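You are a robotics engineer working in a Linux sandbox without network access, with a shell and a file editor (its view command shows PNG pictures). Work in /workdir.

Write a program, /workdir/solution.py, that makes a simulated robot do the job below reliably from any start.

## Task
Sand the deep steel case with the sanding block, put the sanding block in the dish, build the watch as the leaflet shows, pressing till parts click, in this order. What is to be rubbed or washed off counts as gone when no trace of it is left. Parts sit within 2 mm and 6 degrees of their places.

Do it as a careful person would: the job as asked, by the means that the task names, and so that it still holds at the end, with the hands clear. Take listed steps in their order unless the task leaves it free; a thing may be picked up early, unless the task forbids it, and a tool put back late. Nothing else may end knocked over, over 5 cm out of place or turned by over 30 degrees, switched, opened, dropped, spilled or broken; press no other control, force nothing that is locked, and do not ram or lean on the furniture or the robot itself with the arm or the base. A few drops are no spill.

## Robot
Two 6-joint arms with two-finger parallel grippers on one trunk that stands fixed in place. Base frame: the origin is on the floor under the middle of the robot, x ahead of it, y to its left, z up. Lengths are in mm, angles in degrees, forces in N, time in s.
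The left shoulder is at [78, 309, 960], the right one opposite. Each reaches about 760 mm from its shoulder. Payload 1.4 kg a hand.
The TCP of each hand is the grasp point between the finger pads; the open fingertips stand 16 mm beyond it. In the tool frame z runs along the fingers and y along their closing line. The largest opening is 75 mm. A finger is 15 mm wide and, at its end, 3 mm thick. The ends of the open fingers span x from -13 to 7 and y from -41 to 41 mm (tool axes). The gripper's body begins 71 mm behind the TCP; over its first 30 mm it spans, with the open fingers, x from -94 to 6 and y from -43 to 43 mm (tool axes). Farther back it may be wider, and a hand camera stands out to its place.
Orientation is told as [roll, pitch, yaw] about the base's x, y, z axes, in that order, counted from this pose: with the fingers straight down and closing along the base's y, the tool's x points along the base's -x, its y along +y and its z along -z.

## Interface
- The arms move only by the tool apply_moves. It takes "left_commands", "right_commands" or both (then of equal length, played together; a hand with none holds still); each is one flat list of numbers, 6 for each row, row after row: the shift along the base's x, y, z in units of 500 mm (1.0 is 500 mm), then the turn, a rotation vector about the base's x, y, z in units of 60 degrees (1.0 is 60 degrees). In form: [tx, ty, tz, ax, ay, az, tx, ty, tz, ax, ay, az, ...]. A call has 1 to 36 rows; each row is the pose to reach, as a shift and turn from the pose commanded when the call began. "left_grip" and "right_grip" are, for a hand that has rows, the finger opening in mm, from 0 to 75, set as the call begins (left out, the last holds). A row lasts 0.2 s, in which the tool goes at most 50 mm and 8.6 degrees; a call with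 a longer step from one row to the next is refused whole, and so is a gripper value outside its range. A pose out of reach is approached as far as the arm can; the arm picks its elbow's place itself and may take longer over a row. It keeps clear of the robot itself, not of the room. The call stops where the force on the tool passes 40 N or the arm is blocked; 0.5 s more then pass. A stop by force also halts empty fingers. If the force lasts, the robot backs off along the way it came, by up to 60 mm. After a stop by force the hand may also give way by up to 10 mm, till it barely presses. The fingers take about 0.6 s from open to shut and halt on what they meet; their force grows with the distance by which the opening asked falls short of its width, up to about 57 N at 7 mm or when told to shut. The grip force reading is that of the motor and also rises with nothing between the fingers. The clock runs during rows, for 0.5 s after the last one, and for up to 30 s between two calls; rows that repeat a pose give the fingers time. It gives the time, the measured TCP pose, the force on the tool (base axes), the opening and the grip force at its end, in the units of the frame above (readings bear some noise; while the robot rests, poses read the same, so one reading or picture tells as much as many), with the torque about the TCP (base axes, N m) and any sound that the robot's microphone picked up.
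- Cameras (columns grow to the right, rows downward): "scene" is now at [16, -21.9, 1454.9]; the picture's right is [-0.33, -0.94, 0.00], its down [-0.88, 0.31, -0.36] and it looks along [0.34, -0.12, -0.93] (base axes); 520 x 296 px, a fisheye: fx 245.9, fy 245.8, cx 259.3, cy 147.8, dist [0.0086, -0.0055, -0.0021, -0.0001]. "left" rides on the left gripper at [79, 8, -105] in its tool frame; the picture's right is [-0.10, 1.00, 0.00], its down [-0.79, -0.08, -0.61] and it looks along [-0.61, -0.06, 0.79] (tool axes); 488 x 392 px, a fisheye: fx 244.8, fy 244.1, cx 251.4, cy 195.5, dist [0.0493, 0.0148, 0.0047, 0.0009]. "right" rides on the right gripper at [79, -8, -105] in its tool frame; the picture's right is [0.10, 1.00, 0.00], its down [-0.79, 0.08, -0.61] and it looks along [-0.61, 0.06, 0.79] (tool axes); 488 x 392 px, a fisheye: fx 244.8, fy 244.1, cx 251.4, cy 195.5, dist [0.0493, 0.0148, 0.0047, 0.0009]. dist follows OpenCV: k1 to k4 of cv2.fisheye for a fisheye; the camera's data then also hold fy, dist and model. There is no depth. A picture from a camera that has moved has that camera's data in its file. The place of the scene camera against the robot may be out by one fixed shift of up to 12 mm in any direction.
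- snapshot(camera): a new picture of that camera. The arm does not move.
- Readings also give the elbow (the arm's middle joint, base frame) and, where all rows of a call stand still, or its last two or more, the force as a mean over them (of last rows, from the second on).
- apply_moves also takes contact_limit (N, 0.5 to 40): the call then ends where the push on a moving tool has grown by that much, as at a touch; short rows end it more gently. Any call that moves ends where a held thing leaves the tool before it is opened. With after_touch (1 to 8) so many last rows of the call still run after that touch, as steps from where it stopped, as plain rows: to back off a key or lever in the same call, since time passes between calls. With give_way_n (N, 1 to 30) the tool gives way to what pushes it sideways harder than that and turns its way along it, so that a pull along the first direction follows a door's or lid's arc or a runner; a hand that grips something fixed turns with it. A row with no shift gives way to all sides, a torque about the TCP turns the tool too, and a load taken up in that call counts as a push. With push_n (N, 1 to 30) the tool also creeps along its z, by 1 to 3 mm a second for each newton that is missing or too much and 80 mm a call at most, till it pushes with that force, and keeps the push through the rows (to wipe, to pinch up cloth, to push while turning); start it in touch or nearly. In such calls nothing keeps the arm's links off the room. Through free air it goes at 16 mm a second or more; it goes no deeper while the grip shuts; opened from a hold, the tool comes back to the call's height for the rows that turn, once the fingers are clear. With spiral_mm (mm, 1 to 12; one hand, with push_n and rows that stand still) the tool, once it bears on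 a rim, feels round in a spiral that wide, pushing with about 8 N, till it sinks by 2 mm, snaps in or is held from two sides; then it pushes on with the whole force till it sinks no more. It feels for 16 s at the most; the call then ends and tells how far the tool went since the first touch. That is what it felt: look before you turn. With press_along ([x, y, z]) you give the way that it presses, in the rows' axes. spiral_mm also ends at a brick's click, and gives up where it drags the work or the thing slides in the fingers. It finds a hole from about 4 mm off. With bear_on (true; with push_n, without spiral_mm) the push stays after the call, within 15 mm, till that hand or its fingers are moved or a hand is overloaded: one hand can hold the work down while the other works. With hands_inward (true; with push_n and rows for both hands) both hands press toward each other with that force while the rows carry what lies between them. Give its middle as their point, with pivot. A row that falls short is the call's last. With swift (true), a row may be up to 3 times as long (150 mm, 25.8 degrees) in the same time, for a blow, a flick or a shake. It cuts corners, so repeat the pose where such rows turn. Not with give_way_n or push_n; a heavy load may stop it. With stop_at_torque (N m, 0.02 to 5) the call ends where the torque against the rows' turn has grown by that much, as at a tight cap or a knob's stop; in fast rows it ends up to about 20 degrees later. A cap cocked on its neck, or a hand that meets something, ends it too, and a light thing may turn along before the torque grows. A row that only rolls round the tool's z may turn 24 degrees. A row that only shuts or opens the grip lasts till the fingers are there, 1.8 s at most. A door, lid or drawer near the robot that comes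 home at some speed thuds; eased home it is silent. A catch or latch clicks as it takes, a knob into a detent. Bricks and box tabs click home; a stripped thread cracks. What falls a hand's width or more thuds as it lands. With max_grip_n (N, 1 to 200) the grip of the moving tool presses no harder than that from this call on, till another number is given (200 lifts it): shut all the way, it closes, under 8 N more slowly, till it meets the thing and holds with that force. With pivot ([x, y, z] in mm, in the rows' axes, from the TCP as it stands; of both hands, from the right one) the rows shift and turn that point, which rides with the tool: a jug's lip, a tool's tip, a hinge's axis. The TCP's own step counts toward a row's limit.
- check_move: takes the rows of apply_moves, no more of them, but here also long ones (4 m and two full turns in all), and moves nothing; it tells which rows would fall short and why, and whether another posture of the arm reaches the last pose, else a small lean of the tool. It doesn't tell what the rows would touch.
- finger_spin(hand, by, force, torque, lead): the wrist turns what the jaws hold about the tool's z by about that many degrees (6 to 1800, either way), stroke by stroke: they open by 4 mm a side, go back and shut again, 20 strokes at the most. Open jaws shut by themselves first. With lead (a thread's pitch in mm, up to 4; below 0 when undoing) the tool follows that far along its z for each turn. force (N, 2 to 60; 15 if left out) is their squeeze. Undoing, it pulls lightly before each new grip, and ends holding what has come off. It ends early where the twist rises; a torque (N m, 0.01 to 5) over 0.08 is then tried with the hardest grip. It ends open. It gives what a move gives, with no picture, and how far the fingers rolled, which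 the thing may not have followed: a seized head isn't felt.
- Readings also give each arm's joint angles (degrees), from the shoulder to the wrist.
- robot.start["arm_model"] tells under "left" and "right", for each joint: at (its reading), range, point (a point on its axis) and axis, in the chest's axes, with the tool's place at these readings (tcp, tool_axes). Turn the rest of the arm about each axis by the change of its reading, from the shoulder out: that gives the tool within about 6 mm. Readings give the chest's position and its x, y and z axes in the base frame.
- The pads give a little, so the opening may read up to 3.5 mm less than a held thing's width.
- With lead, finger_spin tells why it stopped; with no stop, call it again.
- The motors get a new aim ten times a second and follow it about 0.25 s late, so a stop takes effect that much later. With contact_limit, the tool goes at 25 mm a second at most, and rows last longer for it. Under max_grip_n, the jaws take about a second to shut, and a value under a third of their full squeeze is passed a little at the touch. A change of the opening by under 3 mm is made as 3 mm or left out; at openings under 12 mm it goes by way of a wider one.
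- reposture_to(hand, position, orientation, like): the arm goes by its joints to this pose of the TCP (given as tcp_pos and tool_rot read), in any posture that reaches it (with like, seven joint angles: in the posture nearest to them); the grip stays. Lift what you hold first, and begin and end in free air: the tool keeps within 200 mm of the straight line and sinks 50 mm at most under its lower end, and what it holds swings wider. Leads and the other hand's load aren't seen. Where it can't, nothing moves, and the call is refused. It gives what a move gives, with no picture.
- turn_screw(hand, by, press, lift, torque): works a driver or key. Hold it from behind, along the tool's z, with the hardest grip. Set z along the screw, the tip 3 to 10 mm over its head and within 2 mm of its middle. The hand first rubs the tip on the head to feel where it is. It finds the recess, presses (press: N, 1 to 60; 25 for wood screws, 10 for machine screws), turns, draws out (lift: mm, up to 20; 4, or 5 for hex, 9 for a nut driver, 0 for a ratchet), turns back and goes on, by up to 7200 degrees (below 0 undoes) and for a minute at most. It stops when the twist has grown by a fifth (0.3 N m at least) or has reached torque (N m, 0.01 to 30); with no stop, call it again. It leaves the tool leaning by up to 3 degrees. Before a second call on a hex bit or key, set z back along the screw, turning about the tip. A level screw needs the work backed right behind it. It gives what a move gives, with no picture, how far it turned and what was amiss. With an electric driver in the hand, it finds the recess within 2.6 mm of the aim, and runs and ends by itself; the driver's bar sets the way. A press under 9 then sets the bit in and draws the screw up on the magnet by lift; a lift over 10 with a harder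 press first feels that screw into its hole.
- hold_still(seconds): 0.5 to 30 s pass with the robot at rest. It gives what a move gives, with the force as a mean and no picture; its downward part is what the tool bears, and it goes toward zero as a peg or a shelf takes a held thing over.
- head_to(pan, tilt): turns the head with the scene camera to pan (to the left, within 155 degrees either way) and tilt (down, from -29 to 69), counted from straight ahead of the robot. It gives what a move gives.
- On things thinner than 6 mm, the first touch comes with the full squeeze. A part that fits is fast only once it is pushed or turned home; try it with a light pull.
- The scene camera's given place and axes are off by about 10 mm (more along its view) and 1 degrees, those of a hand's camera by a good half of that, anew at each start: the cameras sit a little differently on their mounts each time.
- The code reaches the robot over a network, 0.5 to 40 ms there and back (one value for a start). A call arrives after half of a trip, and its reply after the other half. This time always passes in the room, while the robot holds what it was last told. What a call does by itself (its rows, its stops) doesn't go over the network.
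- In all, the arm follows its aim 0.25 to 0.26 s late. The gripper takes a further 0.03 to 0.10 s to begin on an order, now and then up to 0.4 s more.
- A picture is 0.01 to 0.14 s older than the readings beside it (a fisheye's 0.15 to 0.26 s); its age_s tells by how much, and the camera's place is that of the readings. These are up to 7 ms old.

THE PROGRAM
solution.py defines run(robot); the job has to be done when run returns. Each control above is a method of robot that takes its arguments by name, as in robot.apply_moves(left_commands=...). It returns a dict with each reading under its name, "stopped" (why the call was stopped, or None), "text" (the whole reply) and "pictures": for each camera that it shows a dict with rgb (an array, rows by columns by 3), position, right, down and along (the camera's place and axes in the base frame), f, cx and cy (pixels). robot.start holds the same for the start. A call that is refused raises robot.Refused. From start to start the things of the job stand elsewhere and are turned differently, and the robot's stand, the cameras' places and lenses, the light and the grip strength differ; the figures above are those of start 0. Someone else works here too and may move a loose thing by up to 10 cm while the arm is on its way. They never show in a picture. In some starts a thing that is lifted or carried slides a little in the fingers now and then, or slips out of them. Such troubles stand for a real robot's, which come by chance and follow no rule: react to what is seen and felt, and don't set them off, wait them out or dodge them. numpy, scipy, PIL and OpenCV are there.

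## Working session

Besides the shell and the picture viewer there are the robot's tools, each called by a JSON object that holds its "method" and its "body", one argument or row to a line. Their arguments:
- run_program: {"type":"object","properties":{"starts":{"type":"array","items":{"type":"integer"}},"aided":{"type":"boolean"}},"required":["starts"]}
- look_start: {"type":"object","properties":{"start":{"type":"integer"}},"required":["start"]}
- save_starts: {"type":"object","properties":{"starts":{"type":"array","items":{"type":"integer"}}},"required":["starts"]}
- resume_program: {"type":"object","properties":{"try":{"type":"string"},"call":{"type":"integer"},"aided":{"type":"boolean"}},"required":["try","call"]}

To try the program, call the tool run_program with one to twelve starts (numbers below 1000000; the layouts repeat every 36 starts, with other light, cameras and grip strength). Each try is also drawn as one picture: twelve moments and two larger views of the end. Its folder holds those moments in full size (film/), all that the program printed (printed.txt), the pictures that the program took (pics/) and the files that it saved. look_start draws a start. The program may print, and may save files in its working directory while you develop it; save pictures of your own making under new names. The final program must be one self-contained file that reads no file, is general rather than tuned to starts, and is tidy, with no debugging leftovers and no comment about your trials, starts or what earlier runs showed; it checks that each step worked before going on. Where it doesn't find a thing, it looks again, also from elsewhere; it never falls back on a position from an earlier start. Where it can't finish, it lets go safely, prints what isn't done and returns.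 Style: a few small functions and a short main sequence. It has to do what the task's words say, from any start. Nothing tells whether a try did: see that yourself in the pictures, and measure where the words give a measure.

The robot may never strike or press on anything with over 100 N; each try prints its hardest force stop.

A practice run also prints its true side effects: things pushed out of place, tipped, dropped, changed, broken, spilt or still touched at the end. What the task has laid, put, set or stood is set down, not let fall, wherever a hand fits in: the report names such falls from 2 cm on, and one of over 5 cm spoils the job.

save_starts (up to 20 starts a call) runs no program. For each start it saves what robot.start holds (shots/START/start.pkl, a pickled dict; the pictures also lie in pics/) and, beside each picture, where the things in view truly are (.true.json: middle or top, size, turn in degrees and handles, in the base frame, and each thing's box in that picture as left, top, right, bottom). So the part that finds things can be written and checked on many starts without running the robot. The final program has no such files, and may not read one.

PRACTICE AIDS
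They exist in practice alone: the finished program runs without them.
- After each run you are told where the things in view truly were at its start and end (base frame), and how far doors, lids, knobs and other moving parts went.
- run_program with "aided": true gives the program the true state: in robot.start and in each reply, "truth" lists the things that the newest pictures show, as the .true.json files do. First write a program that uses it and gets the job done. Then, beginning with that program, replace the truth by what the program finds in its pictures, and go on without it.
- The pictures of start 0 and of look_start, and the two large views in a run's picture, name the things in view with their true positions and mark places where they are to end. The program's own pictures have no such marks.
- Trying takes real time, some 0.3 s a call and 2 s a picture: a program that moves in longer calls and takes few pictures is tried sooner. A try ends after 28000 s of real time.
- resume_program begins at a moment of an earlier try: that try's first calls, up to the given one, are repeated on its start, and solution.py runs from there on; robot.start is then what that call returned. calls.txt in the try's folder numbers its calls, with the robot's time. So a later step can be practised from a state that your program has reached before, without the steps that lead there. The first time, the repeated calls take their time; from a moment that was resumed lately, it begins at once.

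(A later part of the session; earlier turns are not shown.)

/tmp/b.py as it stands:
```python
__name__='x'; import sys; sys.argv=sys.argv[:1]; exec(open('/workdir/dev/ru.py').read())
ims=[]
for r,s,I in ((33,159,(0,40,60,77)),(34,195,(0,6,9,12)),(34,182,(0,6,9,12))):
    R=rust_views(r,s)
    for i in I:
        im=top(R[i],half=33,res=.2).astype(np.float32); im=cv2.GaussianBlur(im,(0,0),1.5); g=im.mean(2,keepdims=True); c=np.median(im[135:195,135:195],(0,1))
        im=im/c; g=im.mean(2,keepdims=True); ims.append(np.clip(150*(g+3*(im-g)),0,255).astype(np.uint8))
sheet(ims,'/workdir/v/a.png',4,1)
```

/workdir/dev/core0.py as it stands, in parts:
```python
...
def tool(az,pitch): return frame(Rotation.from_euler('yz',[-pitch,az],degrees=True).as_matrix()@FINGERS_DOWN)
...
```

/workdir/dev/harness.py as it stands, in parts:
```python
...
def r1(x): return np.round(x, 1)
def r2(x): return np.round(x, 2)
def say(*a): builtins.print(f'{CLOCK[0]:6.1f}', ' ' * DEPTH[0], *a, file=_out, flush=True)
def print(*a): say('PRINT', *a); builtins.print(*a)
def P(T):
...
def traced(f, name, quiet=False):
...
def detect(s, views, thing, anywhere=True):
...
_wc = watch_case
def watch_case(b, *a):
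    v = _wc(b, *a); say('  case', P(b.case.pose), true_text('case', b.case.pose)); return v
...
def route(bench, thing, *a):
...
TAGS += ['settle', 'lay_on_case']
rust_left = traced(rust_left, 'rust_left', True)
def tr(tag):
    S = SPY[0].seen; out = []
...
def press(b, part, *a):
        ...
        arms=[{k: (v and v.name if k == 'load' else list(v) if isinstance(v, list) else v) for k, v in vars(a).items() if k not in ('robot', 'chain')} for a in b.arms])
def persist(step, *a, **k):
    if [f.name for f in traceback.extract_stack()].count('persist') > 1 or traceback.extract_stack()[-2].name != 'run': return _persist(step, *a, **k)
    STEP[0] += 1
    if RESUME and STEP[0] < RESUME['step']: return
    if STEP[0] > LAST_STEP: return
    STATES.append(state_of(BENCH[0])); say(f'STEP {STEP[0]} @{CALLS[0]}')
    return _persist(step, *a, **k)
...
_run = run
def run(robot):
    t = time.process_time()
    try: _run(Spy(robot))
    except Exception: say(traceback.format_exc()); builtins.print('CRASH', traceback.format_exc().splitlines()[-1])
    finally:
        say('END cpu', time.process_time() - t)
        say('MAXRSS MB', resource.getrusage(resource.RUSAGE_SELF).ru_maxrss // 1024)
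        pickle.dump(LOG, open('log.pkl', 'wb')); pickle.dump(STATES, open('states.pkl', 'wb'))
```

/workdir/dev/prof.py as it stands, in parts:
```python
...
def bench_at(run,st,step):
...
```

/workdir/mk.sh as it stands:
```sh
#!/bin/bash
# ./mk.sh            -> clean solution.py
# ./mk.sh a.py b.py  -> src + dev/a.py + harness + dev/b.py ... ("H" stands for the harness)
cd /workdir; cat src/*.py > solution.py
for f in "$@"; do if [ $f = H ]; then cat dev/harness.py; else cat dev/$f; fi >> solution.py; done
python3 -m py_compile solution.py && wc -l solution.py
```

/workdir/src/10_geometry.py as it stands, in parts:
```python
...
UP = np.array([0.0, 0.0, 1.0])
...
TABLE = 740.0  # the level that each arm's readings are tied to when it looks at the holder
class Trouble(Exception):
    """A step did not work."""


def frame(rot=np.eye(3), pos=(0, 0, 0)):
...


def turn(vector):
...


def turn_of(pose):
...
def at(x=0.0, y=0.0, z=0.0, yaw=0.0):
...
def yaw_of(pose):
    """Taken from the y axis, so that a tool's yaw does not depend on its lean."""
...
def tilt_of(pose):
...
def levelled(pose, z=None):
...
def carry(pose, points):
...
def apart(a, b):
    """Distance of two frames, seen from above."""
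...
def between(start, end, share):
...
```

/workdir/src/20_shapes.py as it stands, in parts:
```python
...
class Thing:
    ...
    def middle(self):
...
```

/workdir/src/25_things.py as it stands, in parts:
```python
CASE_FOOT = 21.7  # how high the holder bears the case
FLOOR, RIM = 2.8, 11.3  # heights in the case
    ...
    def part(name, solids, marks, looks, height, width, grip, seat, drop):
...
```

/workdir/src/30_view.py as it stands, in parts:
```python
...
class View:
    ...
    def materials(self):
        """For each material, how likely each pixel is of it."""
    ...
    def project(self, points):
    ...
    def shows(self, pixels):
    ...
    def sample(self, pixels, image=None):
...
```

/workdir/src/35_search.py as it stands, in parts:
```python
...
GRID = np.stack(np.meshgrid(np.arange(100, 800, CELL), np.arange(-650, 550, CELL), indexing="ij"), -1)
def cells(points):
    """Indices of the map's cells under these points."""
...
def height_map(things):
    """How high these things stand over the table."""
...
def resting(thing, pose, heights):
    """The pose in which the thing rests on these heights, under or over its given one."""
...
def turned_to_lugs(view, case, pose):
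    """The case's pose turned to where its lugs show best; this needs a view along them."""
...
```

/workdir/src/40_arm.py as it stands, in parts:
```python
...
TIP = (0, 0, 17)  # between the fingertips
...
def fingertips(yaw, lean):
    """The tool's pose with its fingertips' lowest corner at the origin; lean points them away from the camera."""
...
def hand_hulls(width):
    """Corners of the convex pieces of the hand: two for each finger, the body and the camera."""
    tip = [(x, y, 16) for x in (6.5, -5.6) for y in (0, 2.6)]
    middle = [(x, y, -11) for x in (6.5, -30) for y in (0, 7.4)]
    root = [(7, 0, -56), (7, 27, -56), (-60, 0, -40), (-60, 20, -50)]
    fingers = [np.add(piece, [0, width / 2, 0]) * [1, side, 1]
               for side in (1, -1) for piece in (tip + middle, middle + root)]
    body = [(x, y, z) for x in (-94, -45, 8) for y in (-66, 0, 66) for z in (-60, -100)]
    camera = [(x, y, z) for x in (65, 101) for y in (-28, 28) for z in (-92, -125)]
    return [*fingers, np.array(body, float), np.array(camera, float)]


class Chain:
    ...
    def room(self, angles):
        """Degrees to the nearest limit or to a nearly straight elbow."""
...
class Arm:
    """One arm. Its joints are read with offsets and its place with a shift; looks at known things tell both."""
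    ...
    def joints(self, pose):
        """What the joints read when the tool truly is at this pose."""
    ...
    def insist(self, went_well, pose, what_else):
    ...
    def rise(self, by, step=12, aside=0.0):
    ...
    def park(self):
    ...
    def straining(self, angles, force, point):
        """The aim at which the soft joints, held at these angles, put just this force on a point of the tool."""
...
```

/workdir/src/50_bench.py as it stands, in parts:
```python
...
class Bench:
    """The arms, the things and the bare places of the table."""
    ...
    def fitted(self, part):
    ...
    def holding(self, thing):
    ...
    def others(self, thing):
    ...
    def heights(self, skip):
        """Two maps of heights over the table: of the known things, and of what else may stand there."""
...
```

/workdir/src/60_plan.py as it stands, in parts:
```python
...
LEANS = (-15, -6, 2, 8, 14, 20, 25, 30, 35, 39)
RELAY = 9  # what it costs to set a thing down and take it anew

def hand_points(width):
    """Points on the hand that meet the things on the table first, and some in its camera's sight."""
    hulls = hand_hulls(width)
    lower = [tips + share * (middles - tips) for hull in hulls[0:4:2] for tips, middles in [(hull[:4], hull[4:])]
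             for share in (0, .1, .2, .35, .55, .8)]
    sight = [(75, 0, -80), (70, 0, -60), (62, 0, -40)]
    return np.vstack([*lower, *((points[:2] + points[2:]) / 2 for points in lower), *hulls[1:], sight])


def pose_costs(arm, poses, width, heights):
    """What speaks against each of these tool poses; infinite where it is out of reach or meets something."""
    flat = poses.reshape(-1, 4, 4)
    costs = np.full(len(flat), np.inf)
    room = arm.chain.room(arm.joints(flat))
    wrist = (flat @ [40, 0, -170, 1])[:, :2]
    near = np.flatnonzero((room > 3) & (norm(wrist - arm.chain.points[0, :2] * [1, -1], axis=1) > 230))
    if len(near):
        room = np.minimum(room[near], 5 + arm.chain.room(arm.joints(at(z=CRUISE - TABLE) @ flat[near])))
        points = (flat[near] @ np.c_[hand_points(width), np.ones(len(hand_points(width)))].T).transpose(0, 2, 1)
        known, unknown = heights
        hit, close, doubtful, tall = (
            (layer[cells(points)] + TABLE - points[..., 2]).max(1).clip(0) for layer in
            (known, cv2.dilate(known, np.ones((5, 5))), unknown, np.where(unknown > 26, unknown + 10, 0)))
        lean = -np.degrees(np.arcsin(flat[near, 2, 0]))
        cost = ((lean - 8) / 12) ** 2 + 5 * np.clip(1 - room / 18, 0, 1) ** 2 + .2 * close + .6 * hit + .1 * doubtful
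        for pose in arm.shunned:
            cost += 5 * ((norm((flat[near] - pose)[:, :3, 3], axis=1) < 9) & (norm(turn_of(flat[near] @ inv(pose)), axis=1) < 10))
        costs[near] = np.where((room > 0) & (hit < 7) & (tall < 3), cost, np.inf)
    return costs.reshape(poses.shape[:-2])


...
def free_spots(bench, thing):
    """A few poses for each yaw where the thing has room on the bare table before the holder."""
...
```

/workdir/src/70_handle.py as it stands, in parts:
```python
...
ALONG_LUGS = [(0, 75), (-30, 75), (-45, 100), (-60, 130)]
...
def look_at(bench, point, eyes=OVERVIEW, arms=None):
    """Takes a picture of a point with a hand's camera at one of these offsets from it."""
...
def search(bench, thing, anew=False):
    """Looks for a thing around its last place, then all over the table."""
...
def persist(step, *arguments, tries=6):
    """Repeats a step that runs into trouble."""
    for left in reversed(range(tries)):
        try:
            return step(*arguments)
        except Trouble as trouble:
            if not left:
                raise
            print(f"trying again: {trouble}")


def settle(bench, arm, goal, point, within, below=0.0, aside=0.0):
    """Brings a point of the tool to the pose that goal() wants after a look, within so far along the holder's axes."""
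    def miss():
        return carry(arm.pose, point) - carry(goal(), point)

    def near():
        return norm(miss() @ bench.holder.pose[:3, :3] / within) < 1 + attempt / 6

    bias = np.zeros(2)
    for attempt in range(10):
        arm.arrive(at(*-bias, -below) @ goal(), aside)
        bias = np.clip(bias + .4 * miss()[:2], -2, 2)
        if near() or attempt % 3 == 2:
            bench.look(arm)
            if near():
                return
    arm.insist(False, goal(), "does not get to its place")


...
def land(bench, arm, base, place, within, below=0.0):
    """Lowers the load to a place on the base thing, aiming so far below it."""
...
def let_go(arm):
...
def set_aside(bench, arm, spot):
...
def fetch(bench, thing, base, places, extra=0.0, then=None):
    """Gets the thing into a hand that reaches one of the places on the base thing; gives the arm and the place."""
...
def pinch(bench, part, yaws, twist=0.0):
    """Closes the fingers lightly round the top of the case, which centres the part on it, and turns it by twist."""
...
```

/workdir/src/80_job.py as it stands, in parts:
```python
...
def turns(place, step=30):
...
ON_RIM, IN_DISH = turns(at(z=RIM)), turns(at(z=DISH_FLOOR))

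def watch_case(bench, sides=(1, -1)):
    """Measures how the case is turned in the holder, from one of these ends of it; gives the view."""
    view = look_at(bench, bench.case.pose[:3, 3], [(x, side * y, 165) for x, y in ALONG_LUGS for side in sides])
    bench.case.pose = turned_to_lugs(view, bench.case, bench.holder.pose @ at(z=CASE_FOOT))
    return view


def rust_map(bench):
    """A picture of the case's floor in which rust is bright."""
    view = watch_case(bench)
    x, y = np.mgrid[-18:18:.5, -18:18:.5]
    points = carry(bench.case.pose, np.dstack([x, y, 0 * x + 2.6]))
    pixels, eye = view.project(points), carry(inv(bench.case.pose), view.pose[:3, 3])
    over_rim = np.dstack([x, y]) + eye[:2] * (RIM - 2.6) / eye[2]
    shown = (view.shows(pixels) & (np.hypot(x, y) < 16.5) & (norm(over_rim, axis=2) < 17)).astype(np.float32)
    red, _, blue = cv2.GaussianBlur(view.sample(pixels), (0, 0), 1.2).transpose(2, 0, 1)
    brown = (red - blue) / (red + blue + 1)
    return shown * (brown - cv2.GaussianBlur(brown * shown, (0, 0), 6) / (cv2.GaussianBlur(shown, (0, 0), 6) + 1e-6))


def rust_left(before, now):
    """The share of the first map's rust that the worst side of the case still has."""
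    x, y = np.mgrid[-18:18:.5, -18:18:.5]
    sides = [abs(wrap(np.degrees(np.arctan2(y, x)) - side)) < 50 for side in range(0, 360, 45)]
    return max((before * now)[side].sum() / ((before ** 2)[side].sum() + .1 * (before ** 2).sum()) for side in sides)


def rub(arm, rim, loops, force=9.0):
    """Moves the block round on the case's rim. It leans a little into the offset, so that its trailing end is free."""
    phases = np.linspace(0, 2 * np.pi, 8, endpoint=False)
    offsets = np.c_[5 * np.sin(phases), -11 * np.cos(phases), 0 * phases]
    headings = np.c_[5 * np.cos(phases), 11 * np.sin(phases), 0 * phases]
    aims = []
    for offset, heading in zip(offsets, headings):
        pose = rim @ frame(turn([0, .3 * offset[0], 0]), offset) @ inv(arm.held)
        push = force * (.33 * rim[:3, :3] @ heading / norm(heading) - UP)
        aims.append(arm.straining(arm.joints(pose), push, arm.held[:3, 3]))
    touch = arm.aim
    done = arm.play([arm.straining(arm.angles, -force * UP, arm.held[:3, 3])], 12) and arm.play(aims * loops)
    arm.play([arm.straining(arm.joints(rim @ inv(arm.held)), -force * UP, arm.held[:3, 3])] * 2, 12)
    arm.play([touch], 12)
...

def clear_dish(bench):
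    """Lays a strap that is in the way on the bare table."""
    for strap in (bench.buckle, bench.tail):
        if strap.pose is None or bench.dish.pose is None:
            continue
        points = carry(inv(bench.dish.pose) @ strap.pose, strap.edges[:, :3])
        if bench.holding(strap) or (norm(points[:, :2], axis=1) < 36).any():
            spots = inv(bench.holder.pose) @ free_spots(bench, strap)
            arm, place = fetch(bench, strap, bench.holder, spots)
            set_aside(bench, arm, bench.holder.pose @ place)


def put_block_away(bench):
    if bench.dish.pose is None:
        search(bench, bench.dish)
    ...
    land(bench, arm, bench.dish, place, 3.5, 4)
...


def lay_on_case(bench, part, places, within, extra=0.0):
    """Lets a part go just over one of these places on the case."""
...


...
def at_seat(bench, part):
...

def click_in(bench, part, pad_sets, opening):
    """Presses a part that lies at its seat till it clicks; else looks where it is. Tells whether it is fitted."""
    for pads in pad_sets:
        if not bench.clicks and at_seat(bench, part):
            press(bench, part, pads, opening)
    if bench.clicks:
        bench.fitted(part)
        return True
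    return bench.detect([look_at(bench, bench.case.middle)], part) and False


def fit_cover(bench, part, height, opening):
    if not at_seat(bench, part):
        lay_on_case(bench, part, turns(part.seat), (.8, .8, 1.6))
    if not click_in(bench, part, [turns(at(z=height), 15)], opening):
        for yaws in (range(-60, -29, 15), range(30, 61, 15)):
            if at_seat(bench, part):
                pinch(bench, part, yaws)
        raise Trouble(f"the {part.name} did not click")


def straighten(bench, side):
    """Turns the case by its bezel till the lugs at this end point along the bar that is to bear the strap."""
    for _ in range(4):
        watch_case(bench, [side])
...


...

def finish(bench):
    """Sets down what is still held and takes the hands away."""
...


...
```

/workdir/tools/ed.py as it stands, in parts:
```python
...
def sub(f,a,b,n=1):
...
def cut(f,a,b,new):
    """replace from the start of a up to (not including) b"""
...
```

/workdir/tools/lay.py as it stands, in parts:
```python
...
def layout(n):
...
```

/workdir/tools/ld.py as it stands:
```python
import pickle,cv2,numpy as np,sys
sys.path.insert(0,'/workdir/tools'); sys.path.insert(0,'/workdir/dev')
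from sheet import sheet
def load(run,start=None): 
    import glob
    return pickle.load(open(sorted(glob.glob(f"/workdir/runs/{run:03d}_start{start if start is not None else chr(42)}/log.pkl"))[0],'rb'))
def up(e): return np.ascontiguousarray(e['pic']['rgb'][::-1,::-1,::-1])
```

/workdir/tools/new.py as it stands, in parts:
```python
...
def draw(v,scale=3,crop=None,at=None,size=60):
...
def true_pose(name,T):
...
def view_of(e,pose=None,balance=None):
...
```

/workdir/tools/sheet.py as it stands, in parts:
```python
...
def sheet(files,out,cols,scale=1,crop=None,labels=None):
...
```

```bash
cd /workdir; cat > /tmp/e.py <<'E'
exec(open('tools/ed.py').read())
sub('10','''    """A step did not work."""
''','''    """A step did not work this time."""


class Defeat(Exception):
    """A step can't be done."""
''')
cut('80','def watch_case(','def clear_dish(','''def watch_case(bench, sides=(1, -1)):
    """Measures how the case is turned in the holder, from one of these ends of it; gives the view."""
    view = look_at(bench, bench.case.pose[:3, 3], [(x, side * y, 165) for x, y in ALONG_LUGS for side in sides])
    bench.case.pose = turned_to_lugs(view, bench.case, bench.holder.pose @ at(z=CASE_FOOT))
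    return view


def rust_map(bench):
    """A picture of the case's floor in which small dark brown marks stand out."""
    def blurred(width):
        return cv2.GaussianBlur(brown * shown, (0, 0), width) / (cv2.GaussianBlur(shown, (0, 0), width) + 1e-6)

    view = watch_case(bench)
    floor = np.dstack([*np.mgrid[-15:15:.5, -15:15:.5], np.full((60, 60), FLOOR)])
    pixels, eye = view.project(carry(bench.case.pose, floor)), carry(inv(bench.case.pose), view.pose[:3, 3])
    radius = np.maximum(norm(floor[..., :2], axis=2), norm(floor[..., :2] + eye[:2] * (RIM - FLOOR) / eye[2], axis=2))
    shown = 1.0 * (view.shows(pixels) & (radius < 14))
    if (shown * view.sample(pixels, view.materials["yellow"])).sum() > .7 * shown.sum():
        raise Defeat("the case has left its holder")
    brown = np.log(view.sample(pixels).clip(1)) @ (1, .5, -2)
    return shown * (blurred(1.2) - blurred(2.5))


def rub(arm, rim, force=12.0, reach=12.0):
    """Strokes the block across the rim, rocking it a little so that it bears on all sides in turn.

    The soft arm drags it by a sideways force, which is corrected by where the strokes end.
    """
    def aim(side, end):
        pose = rim @ frame(turn([-2.5 * side, 2 * end, 0]), (0, reach * side, 0)) @ inv(arm.held)
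        return arm.straining(arm.joints(pose), rim[:3, :3] @ [along, side * drags[side], -force], sole)

    sole, touch = arm.held[:3, 3], arm.aim
    along, drags, side = 0.0, {1: force / 3, -1: force / 3, 0: 0}, 1
    free = arm.play([arm.straining(arm.angles, -force * UP, sole)], 12)
    for end in (1, -1, -1, 1) * 2:
        aims = [arm.aim]
        for _ in range(7):
            side = -side
            aims += [between(aims[-1], aim(side, end), share) for share in (.25, .5, .75, 1, 1)]
        free = free and arm.play(aims[1:], 48)
        x, y, _ = carry(inv(rim) @ arm.pose, sole)
        along = np.clip(along + .08 * (4 * end - x), -2, 2)
        drags[side] = np.clip(drags[side] + .08 * (reach - side * y), 2, 6.5)
    free = free and arm.play([aim(0, 0)] * 2, 12) and arm.play([touch], 12)
    arm.rise(20)
    arm.insist(free, arm.pose, "was stopped while it sanded")


def fetch_block(bench):
    """Gets the block into a hand that has reach to spare at the case; gives the arm and the block's place there."""
    arm, place = fetch(bench, bench.block, bench.case, at(x=22) @ ON_RIM, then=bench.dish.pose @ IN_DISH)
    return arm, at(x=-22) @ place


def sand_once(bench):
    arm, place = fetch_block(bench)
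    land(bench, arm, bench.case, place, (2, 2, 4), 1.5)
    rub(arm, bench.case.pose @ place)


def sand(bench):
    """Sands till the rust has not shown for four rounds, for its last traces are too faint for the camera."""
    persist(fetch_block, bench)
    rust, left = persist(rust_map, bench), []
    while sum(share < .1 for share in left) < 4 and len(left) < 10:
        persist(sand_once, bench)
        likeness = fftconvolve(np.pad(persist(rust_map, bench), 3), rust[::-1, ::-1], "valid")
        left.append(likeness.max() / (rust ** 2).sum())
    if min(left) > .3:
        raise Defeat("the rust does not come off")


''')
cut('70','def persist(','def settle(','''def persist(step, *arguments, tries=7):
    """Repeats a step that runs into trouble."""
    for _ in range(tries):
        try:
            return step(*arguments)
        except Trouble as trouble:
            print(trouble)
    raise Defeat(f"{tries} tries have failed")


''')
sub('80','''        except Trouble as trouble:
            print(f"{trouble}; not done''','''        except (Defeat, robot.Refused) as trouble:
            print(f"{trouble}; not done''')
E
python3 /tmp/e.py; python3 - <<'E'
s=open('/workdir/dev/harness.py').read()
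s=s.replace("rust_left = traced(rust_left, 'rust_left', True)\n","""_rm = rust_map; RUST = []
def rust_map(b):
    m = _rm(b); RUST.append(m); say('RUST', r2(fftconvolve(np.pad(m, 3), RUST[0][::-1, ::-1], 'valid').max() / (RUST[0] ** 2).sum())); return m
_play = Arm.play
def play(s, aims, *a, **k):
    r = _play(s, aims, *a, **k)
    if len(aims) == 35:
        L = traceback.sys._getframe(1).f_locals; rel = inv(L['rim']) @ s.pose @ s.held
        say('stroke', r1(rel[:3, 3]), r1(turn_of(rel))[:2], r1(L['along']), r1(L['drags'][L['side']]), SPY[0].last[s.side + '_wrist_force'])
    return r
Arm.play = play
""")
s=s.replace("def print(*a): say('PRINT', *a); builtins.print(*a)","def print(*a): say('PRINT', *a); builtins.print(*a)")
open('/workdir/dev/harness.py','w').write(s)
E
cat > dev/o4.py <<'E'
# offline planner test on the true layouts: which holds / relays the planner picks
__name__='x'; exec(open('/workdir/dev/prof.py').read()); from lay import layout
def true_bench(n):
    T=layout(n); f=Arm.find_mount; Arm.find_mount=lambda a,p:None
    b=Bench(type('R',(),{'start':_START0})); Arm.find_mount=f
    for t in b.things[1:]:
        t.pose=true_pose(t.name,T)
    for t in b.trays: 
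        if t.pose is not None: t.pose=levelled(t.pose,TABLE)
    b.bare[:]=(GRID[...,0]>170)&(GRID[...,0]<b.holder.pose[0,3]+70)&(abs(GRID[...,1])<400)&(cv2.dilate(height_map(b.others(None)),np.ones((3,3)))==0)
    for t in b.straps:
        if t.pose is not None: t.pose=resting(t,t.pose,height_map([o for o in b.others(t) if o not in b.straps]))
    return b,T
def tell(b,thing,places,extra=0.,then=None):
    try:
        arm,hold,goal=route(b,thing,places,extra,then); tool=thing.pose@hold; lean=-np.degrees(np.arcsin(hold[2,0]))
        c=pose_costs(arm,tool[None],thing.width+9,b.heights(thing))[0]
        if not isinstance(goal,int): return f'{arm.side[0]} l{lean:.0f} c{c:.0f} RELAY'
        return f'{arm.side[0]} l{lean:.0f} x{carry(hold,TIP)[0]:.0f} c{c:.0f} e{arm.joints(tool)[2]:.0f}/{arm.joints(places[goal]@hold)[2]:.0f}'
    except Trouble as t: return 'NONE'
if len(sys.argv)>1:
  for n in (range(36) if sys.argv[1]=='all' else map(int,sys.argv[1:])):
    b,T=true_bench(n); C=b.case.pose; rolls=np.array([0,7,-7,14,-14]); out=[]
    miss=[t.name for t in b.things if t.pose is None]
    if b.block.pose is not None: out.append('blk '+tell(b,b.block,C@at(x=22)@ON_RIM,0.,None if b.dish.pose is None else b.dish.pose@IN_DISH))
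    for s in b.straps:
        if s.pose is not None: out.append(f'{s.name[:4]} t{tilt_of(s.pose):.0f}/{T[s.name]["tilt"]} '+tell(b,s,C@at(z=s.drop)@s.seat@np.array([frame(turn([r,0,0])) for r in rolls]),abs(rolls)/2))
    print(n,np.round(C[:2,3]).astype(int),' | '.join(out),miss or '')
E
time python3 dev/o4.py all
```

```text
0 [ 570 -100] blk r l20 x4 c1 e83/35 | buck t0/0 r l14 x18 c0 e96/36 | tail t0/0 r l8 x67 c0 e98/39 
1 [ 420 -100] blk NONE | buck t0/0 r l8 x33 c0 e148/81 | tail t0/0 r l8 x55 c0 e136/103 
2 [520   0] blk l l20 x-4 c1 e75/36 | buck t0/0 l l2 x47 c0 e74/57 | tail t0/0 r l8 x55 c0 e107/47 
3 [570  50] blk l l25 x-4 c2 e88/39 | buck t8/7 r l14 c0 RELAY | tail t0/0 r l20 x66 c1 e92/40 ['parts board', 'glass']
4 [ 520 -100] blk r l14 x-4 c0 e128/47 | buck t17/27 r l-6 x48 c0 e122/56 | tail t0/0 r l8 x55 c0 e108/68 
5 [420 -50] blk r l8 x-3 c0 e98/77 | buck t0/0 l l8 x51 c8 e87/76 | tail t0/0 r l8 x55 c0 e129/97 
6 [420 100] blk l l20 x-4 c1 e111/85 | buck t12/10 NONE | tail t0/0 r l8 x55 c0 e115/62 
7 [ 520 -100] blk r l14 x4 c0 e106/51 | buck t0/0 r l14 x42 c0 e132/41 | tail t0/0 r l8 x55 c0 e105/68 
8 [470 -50] blk r l8 x-3 c0 e111/56 | buck t0/0 l l8 x35 c0 e56/51 | tail t0/0 r l8 x55 c0 e127/81 
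9 [470  50] blk r l20 x-4 c1 e34/44 | buck t31/0 r l20 x34 c2 e138/39 | tail t0/0 r l8 x55 c0 e101/58 
10 [470 -50] blk r l8 x3 c0 e100/49 | buck t0/0 l l8 x51 c1 e64/57 | tail t0/0 r l8 x55 c0 e109/81 
11 [520 -50] blk r l30 x-4 c3 e70/72 | buck t0/0 r l20 x26 c1 e119/38 | tail t0/0 r l8 x67 c0 e114/62 
12 [470   0] blk r l14 x4 c0 e112/46 | buck t0/0 l l8 x35 c0 e49/67 | tail t0/0 r l8 x55 c0 e116/72 
13 [470 -50] blk r l8 x3 c0 e113/49 | buck t0/0 r l8 x33 c0 e111/44 | tail t0/0 r l8 x55 c0 e122/81 
14 [470   0] blk r l14 x-4 c0 e97/46 | buck t22/0 l l8 x43 c1 e41/69 | tail t0/0 r l8 x55 c0 e121/72 
15 [470  50] blk r l20 x4 c1 e117/46 | buck t0/0 l l2 x47 c0 e83/86 | tail t0/0 r l8 x55 c0 e119/58 
16 [470 -50] blk r l25 x4 c2 e37/82 | buck t0/0 r l8 x33 c0 e142/44 | tail t0/0 r l8 x55 c0 e112/81 
17 [570   0] blk l l30 x-4 c3 e85/38 | buck t0/0 l l2 x37 c1 e35/39 | tail t0/0 r l-6 x68 c1 e84/36 
18 [470 -50] blk r l8 x-3 c0 e115/56 | buck t21/0 l l8 c0 RELAY | tail t0/0 r l8 x55 c0 e123/81 
19 [570 -50] blk r l25 x4 c2 e108/39 | buck t0/0 r l14 x26 c0 e52/36 | tail t0/0 r l2 x71 c0 e96/39 
20 [470  50] blk r l20 x4 c1 e106/46 | buck t6/8 r l25 x26 c1 e101/37 | tail t0/0 r l8 x55 c0 e117/58 
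21 [470   0] blk r l14 x-4 c0 e87/46 | buck t0/0 r l14 x18 c0 e116/40 | tail t0/0 r l8 x55 c0 e94/72 
22 [570  50] blk l l25 x-4 c2 e77/39 | buck t17/19 l l2 x53 c1 e35/41 | tail t0/0 r l20 x66 c1 e75/40 
23 [470   0] blk r l14 x-4 c0 e101/46 | buck t11/11 r l20 c0 RELAY | tail t0/0 r l8 x55 c0 e108/72 
24 [470 100] blk r l25 x-4 c2 e84/35 | buck t0/0 l l-6 x68 c3 e30/95 | tail t0/0 l l8 x61 c0 e83/53 
25 [520   0] blk r l20 x-4 c1 e84/36 | buck t0/0 l l2 x47 c0 e71/57 | tail t0/0 r l8 x55 c0 e106/47 
26 [470  50] blk r l20 x4 c1 e96/46 | buck t0/0 l l2 x37 c0 e87/73 | tail t0/0 r l8 x55 c0 e116/58 
27 [570  50] blk l l25 x-4 c2 e84/39 | buck t0/0 l l8 x33 c0 e37/49 | tail t0/0 r l20 x66 c1 e98/40 
28 [520 -50] blk r l20 x-4 c1 e100/40 | buck t0/0 l l14 x58 c0 e38/40 | tail t0/0 r l8 x55 c0 e113/60 
29 [470  50] blk r l20 x4 c1 e77/46 | buck t0/0 r l25 x26 c2 e113/37 | tail t0/0 r l8 x55 c0 e118/58 
30 [520 -50] blk l l30 x-4 c3 e87/45 | buck t0/0 l l14 x50 c0 e70/36 | tail t0/0 r l8 x55 c0 e102/60 
31 [420 100] blk l l14 x4 c0 e136/91 | buck t17/18 l l-6 x44 c0 e117/109 | tail t0/0 r l8 x55 c0 e98/62 
32 [ 420 -100] blk r l2 x-1 c0 e120/74 | buck t0/0 r l-15 x51 c4 e130/37 | tail t0/0 r l8 x55 c0 e137/103 
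33 [420  50] blk r l8 x-3 c0 e109/43 | buck t31/44 l l2 x55 c0 e42/103 | tail t0/0 r l8 x55 c0 e129/77 
34 [470 -50] blk r l8 x-3 c0 e91/56 | buck t0/0 r l8 c0 RELAY | tail t0/0 r l8 x55 c0 e121/81 
35 [520 100] blk l l14 x-4 c0 e84/44 | buck t0/0 l l8 x35 c0 e75/65 | tail t0/0 r l20 x78 c1 e111/39 
real	0m37.737s
user	0m37.148s
sys	0m0.311s
```

```bash
cd /workdir; cat > /tmp/a.py <<'E'
import sys; sys.argv=sys.argv[:1]; exec(open('/workdir/dev/o4.py').read())
b=bench_at(33,150,3); s=b.buckle; print(r1(s.pose), r1(b.rest.pose[:3,3]))
hs=b.heights(s); W=s.width+9; HP=hand_points(W)
for arm in b.arms:
  for g in s.grips[::2]+s.grips[1::2]:
    P=np.array([s.pose@g@fingertips(0,l) for l in LEANS]); c=pose_costs(arm,P,W,hs); room=arm.chain.room(arm.joints(P)); pts=np.array([carry(p,HP) for p in P])
    hit=(hs[0][cells(pts)]+TABLE-pts[...,2]); tall=(np.where(hs[1]>26,hs[1]+10,0)[cells(pts)]+TABLE-pts[...,2]).max(1)
    k=4; print(arm.side[0],g[0,3],round(yaw_of(P[0])),r1(c.min()),'room',r1(room[[1,3,5,7]]),'hit',r1(hit.max(1)[[1,3,5,7]]),r1(HP[hit[3].argmax()]))
print(tell(b,s,b.case.pose@at(z=s.drop)@s.seat[None]))
E
python3 /tmp/a.py | awk 'NR<6 || NR%2==0'; cp runs/033_start150/pics/00[2-9]* /tmp/ 2>/dev/null; python3 - <<'E'
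exec(open('/workdir/tools/new.py').read())
L=load(33,150)[:8]; sheet([draw(view_of(e),1) for e in L],'/workdir/v/a.png',4,.8)
E
```

```text
[[  0.1   1.   -0.2 236.9]
 [ -1.    0.1   0.1 -36.7]
 [  0.1   0.1   1.  743. ]
 [  0.    0.    0.    1. ]] [305.8 -77.1 739.9]
l 6.0 -84 inf room [54.  60.6 46.5 36.3] hit [58.4 62.1 68.4 75.8] [  8. -66. -60.]
l 14.0 -84 inf room [52.6 62.8 48.5 38.1] hit [57.3 61.  67.2 74.6] [  8. -66. -60.]
l 30.0 -84 inf room [49.6 67.4 52.6 41.9] hit [54.9 58.7 64.9 72.3] [  8. -66. -60.]
l 46.0 -84 inf room [46.5 69.6 56.8 45.8] hit [52.6 56.3 62.6 70. ] [  8. -66. -60.]
l 62.0 -84 inf room [43.1 66.9 61.1 49.8] hit [50.3 54.  60.3 67.7] [  8. -66. -60.]
l 6.0 96 inf room [-37.5 -41.4 -45.4 -48.8] hit [83.  58.4 59.7 63.9] [-94.  66. -60.]
l 22.0 96 inf room [-38.6 -42.3 -46.2 -49.4] hit [80.7 56.1 57.4 61.5] [-94.  66. -60.]
l 38.0 96 inf room [-39.6 -43.1 -46.8 -50. ] hit [78.4 53.8 55.1 39.9] [-94.  66. -60.]
l 54.0 96 inf room [-40.4 -43.9 -47.4 -50.5] hit [76.1 51.5 42.2 37.6] [-94.  66. -60.]
l 70.0 96 inf room [-41.2 -44.6 -48.  -50.9] hit [73.8 49.2 39.9 35.3] [-94.  66. -60.]
r 14.0 -84 inf room [-18.8 -26.8 -34.6 -41.2] hit [57.3 61.  67.2 74.6] [  8. -66. -60.]
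r 30.0 -84 inf room [-16.3 -24.8 -33.  -39.9] hit [54.9 58.7 64.9 72.3] [  8. -66. -60.]
r 46.0 -84 inf room [-13.7 -22.7 -31.3 -38.5] hit [52.6 56.3 62.6 70. ] [  8. -66. -60.]
r 62.0 -84 inf room [-10.7 -20.3 -29.4 -36.9] hit [50.3 54.  60.3 67.7] [  8. -66. -60.]
r 6.0 96 inf room [43.1 56.8 44.9 36.1] hit [83.  58.4 59.7 63.9] [-94.  66. -60.]
r 22.0 96 inf room [45.1 53.1 41.8 33.4] hit [80.7 56.1 57.4 61.5] [-94.  66. -60.]
r 38.0 96 inf room [47.  49.7 38.9 30.8] hit [78.4 53.8 55.1 39.9] [-94.  66. -60.]
r 54.0 96 inf room [48.8 46.3 36.  28.5] hit [76.1 51.5 42.2 37.6] [-94.  66. -60.]
r 70.0 96 inf room [50.5 43.2 33.4 26.3] hit [73.8 49.2 39.9 35.3] [-94.  66. -60.]
```

View /workdir/v/a.png

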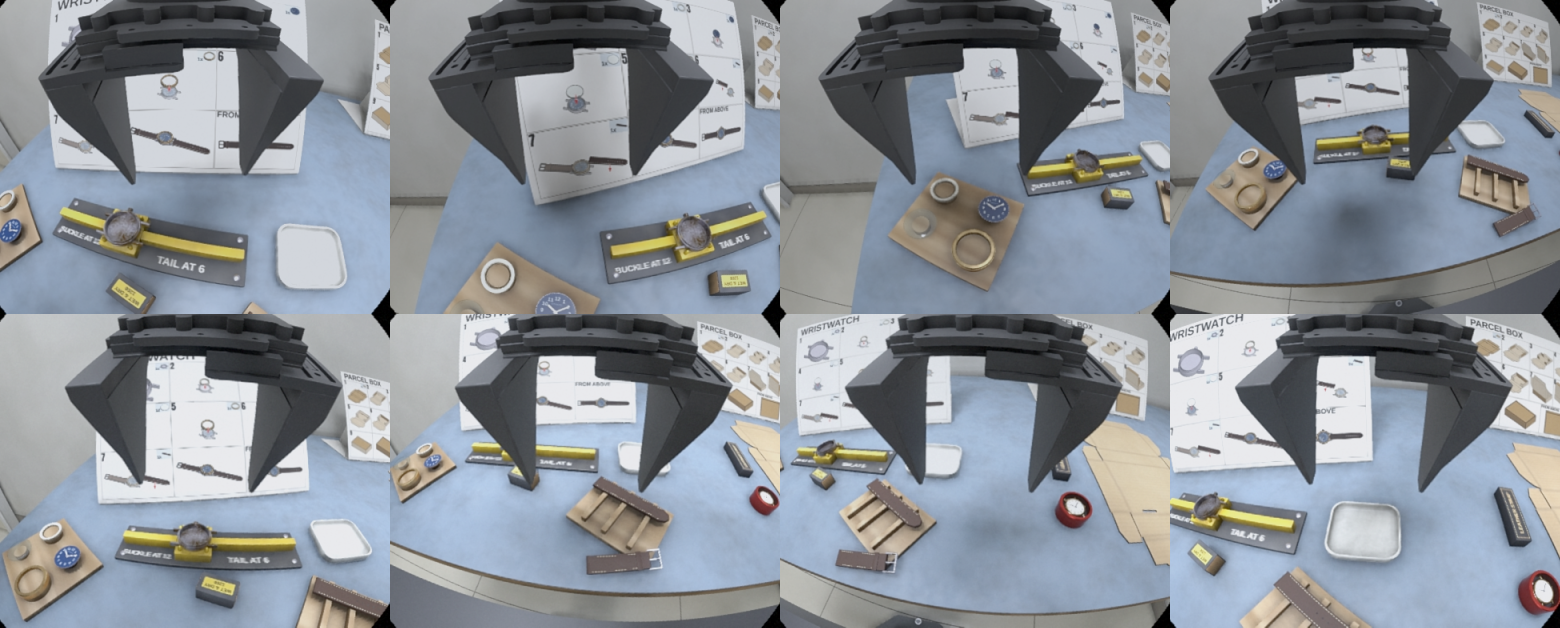

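```bash
cd /workdir; cat > /tmp/e.py <<'E'
exec(open('tools/ed.py').read())
sub('40','for y in (-66, 0, 66) for z in (-60, -100)]','for y in np.linspace(-1, 1, 3) * max(45, width / 2 + 28) for z in (-60, -100)]')
cut('60','def hand_points(','def pose_costs(','''def hand_points(width):
    """Points on the hand that meet the things on the table first, and some in its camera's sight."""
    hulls = hand_hulls(width)
    corners = [finger[:4] + share * (finger[4:] - finger[:4]) for finger in (hulls[0], hulls[2])
               for share in (0, .1, .2, .35, .55, .8)]
    middles = [(points[:2] + points[2:]) / 2 for points in corners]
    return np.vstack([*corners, *middles, *hulls[1:], [(75, 0, -80), (70, 0, -60), (62, 0, -40)]])


''')
cut('80','def put_block_away(','def lay_on_case(','''def block_in_dish(bench):
    view = look_at(bench, bench.dish.middle)
    return bench.detect([view], bench.block) and apart(bench.block.pose, bench.dish.pose) < 20


def put_block_away(bench):
    if bench.dish.pose is None:
        search(bench, bench.dish)
    if bench.holding(bench.block) or not block_in_dish(bench):
        arm, place = fetch(bench, bench.block, bench.dish, IN_DISH)
        land(bench, arm, bench.dish, place, 3.5, 4)
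        let_go(arm)
        if not block_in_dish(bench):
            raise Trouble("the block is not in the dish")


''')
cut('80','def click_in(','def straighten(','''def click_in(bench, part, pad_sets, opening):
    """Presses a part that lies at its seat till it clicks; tells whether it did, else notes where it lies."""
    for pads in pad_sets:
        if not bench.clicks and at_seat(bench, part):
            press(bench, part, pads, opening)
    if not bench.clicks:
        bench.detect([look_at(bench, bench.case.middle)], part)
        return False
    bench.fitted(part)
    return True


def fit_cover(bench, part, height, opening):
    """The glass and the bezel are not gripped again on the case, which would lift it, but nudged to its middle."""
    if not at_seat(bench, part):
        lay_on_case(bench, part, turns(part.seat), (.8, .8, 1.6))
    if not click_in(bench, part, [turns(at(z=height), 15)], opening):
        for yaws in (range(-60, -29, 15), range(30, 61, 15)):
            if at_seat(bench, part):
                pinch(bench, part, yaws)
        raise Trouble(f"the {part.name} did not click")


''')
cut('80','def finish(','def run(','''def finish(bench, arm):
    """Sets down what the hand still holds and takes it away."""
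    if arm.load:
        spots = inv(bench.holder.pose) @ free_spots(bench, arm.load)
        arm, place = fetch(bench, arm.load, bench.holder, spots)
        set_aside(bench, arm, bench.holder.pose @ place)
    arm.park()


''')
cut('80','def run(',None,'''def run(robot):
    bench = Bench(robot)
    steps = [("finding the things", survey),
             ("clearing the dish", clear_dish),
             ("sanding the case", sand),
             ("putting the block in the dish", put_block_away),
             ("fitting the ring", drop_in, bench.ring, turns(bench.ring.seat)),
             ("fitting the dial", fit_dial),
             ("fitting the glass", fit_cover, bench.glass, 5, 8),
             ("fitting the bezel", fit_cover, bench.bezel, 6.8, 39),
             ("fitting the buckle strap", fit_strap, bench.buckle),
             ("fitting the tail strap", fit_strap, bench.tail),
             ("making sure that the block is still in the dish", put_block_away)]
    for number, (_, step, *arguments) in enumerate(steps):
        try:
            persist(step, bench, *arguments)
        except (Defeat, robot.Refused) as failure:
            print(f"{failure}; not done: {', '.join(name for name, *_ in steps[number:])}")
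            break
    for arm in bench.arms:
        try:
            persist(finish, bench, arm, tries=3)
        except (Defeat, robot.Refused) as failure:
            print(f"{failure}; not done: taking the {arm.side} hand away")
''')
E
python3 /tmp/e.py; python3 dev/o4.py 1 5 6 32 33 23 18 34 3; ./mk.sh H
```

```text
1 [ 420 -100] blk NONE | buck t0/0 r l8 x33 c0 e148/81 | tail t0/0 r l8 x55 c0 e136/103 
5 [420 -50] blk r l8 x-3 c0 e98/77 | buck t0/0 l l8 x51 c8 e87/76 | tail t0/0 r l8 x55 c0 e129/97 
6 [420 100] blk l l20 x-4 c1 e111/85 | buck t12/10 l l-6 x36 c0 e84/109 | tail t0/0 r l8 x55 c0 e115/62 
32 [ 420 -100] blk r l2 x-1 c0 e120/86 | buck t0/0 r l-15 x51 c4 e130/37 | tail t0/0 r l8 x55 c0 e137/103 
33 [420  50] blk r l8 x-3 c0 e109/43 | buck t31/44 l l2 x55 c0 e42/103 | tail t0/0 r l8 x55 c0 e129/77 
23 [470   0] blk r l14 x-4 c0 e101/46 | buck t11/11 r l14 c0 RELAY | tail t0/0 r l8 x55 c0 e108/72 
18 [470 -50] blk r l8 x-3 c0 e115/56 | buck t21/0 l l8 c0 RELAY | tail t0/0 r l8 x55 c0 e123/81 
34 [470 -50] blk r l8 x-3 c0 e91/56 | buck t0/0 r l8 c0 RELAY | tail t0/0 r l8 x55 c0 e121/81 
3 [570  50] blk l l25 x-4 c2 e88/39 | buck t8/7 r l14 c0 RELAY | tail t0/0 r l20 x66 c1 e92/40 ['parts board', 'glass']
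1685 solution.py
```

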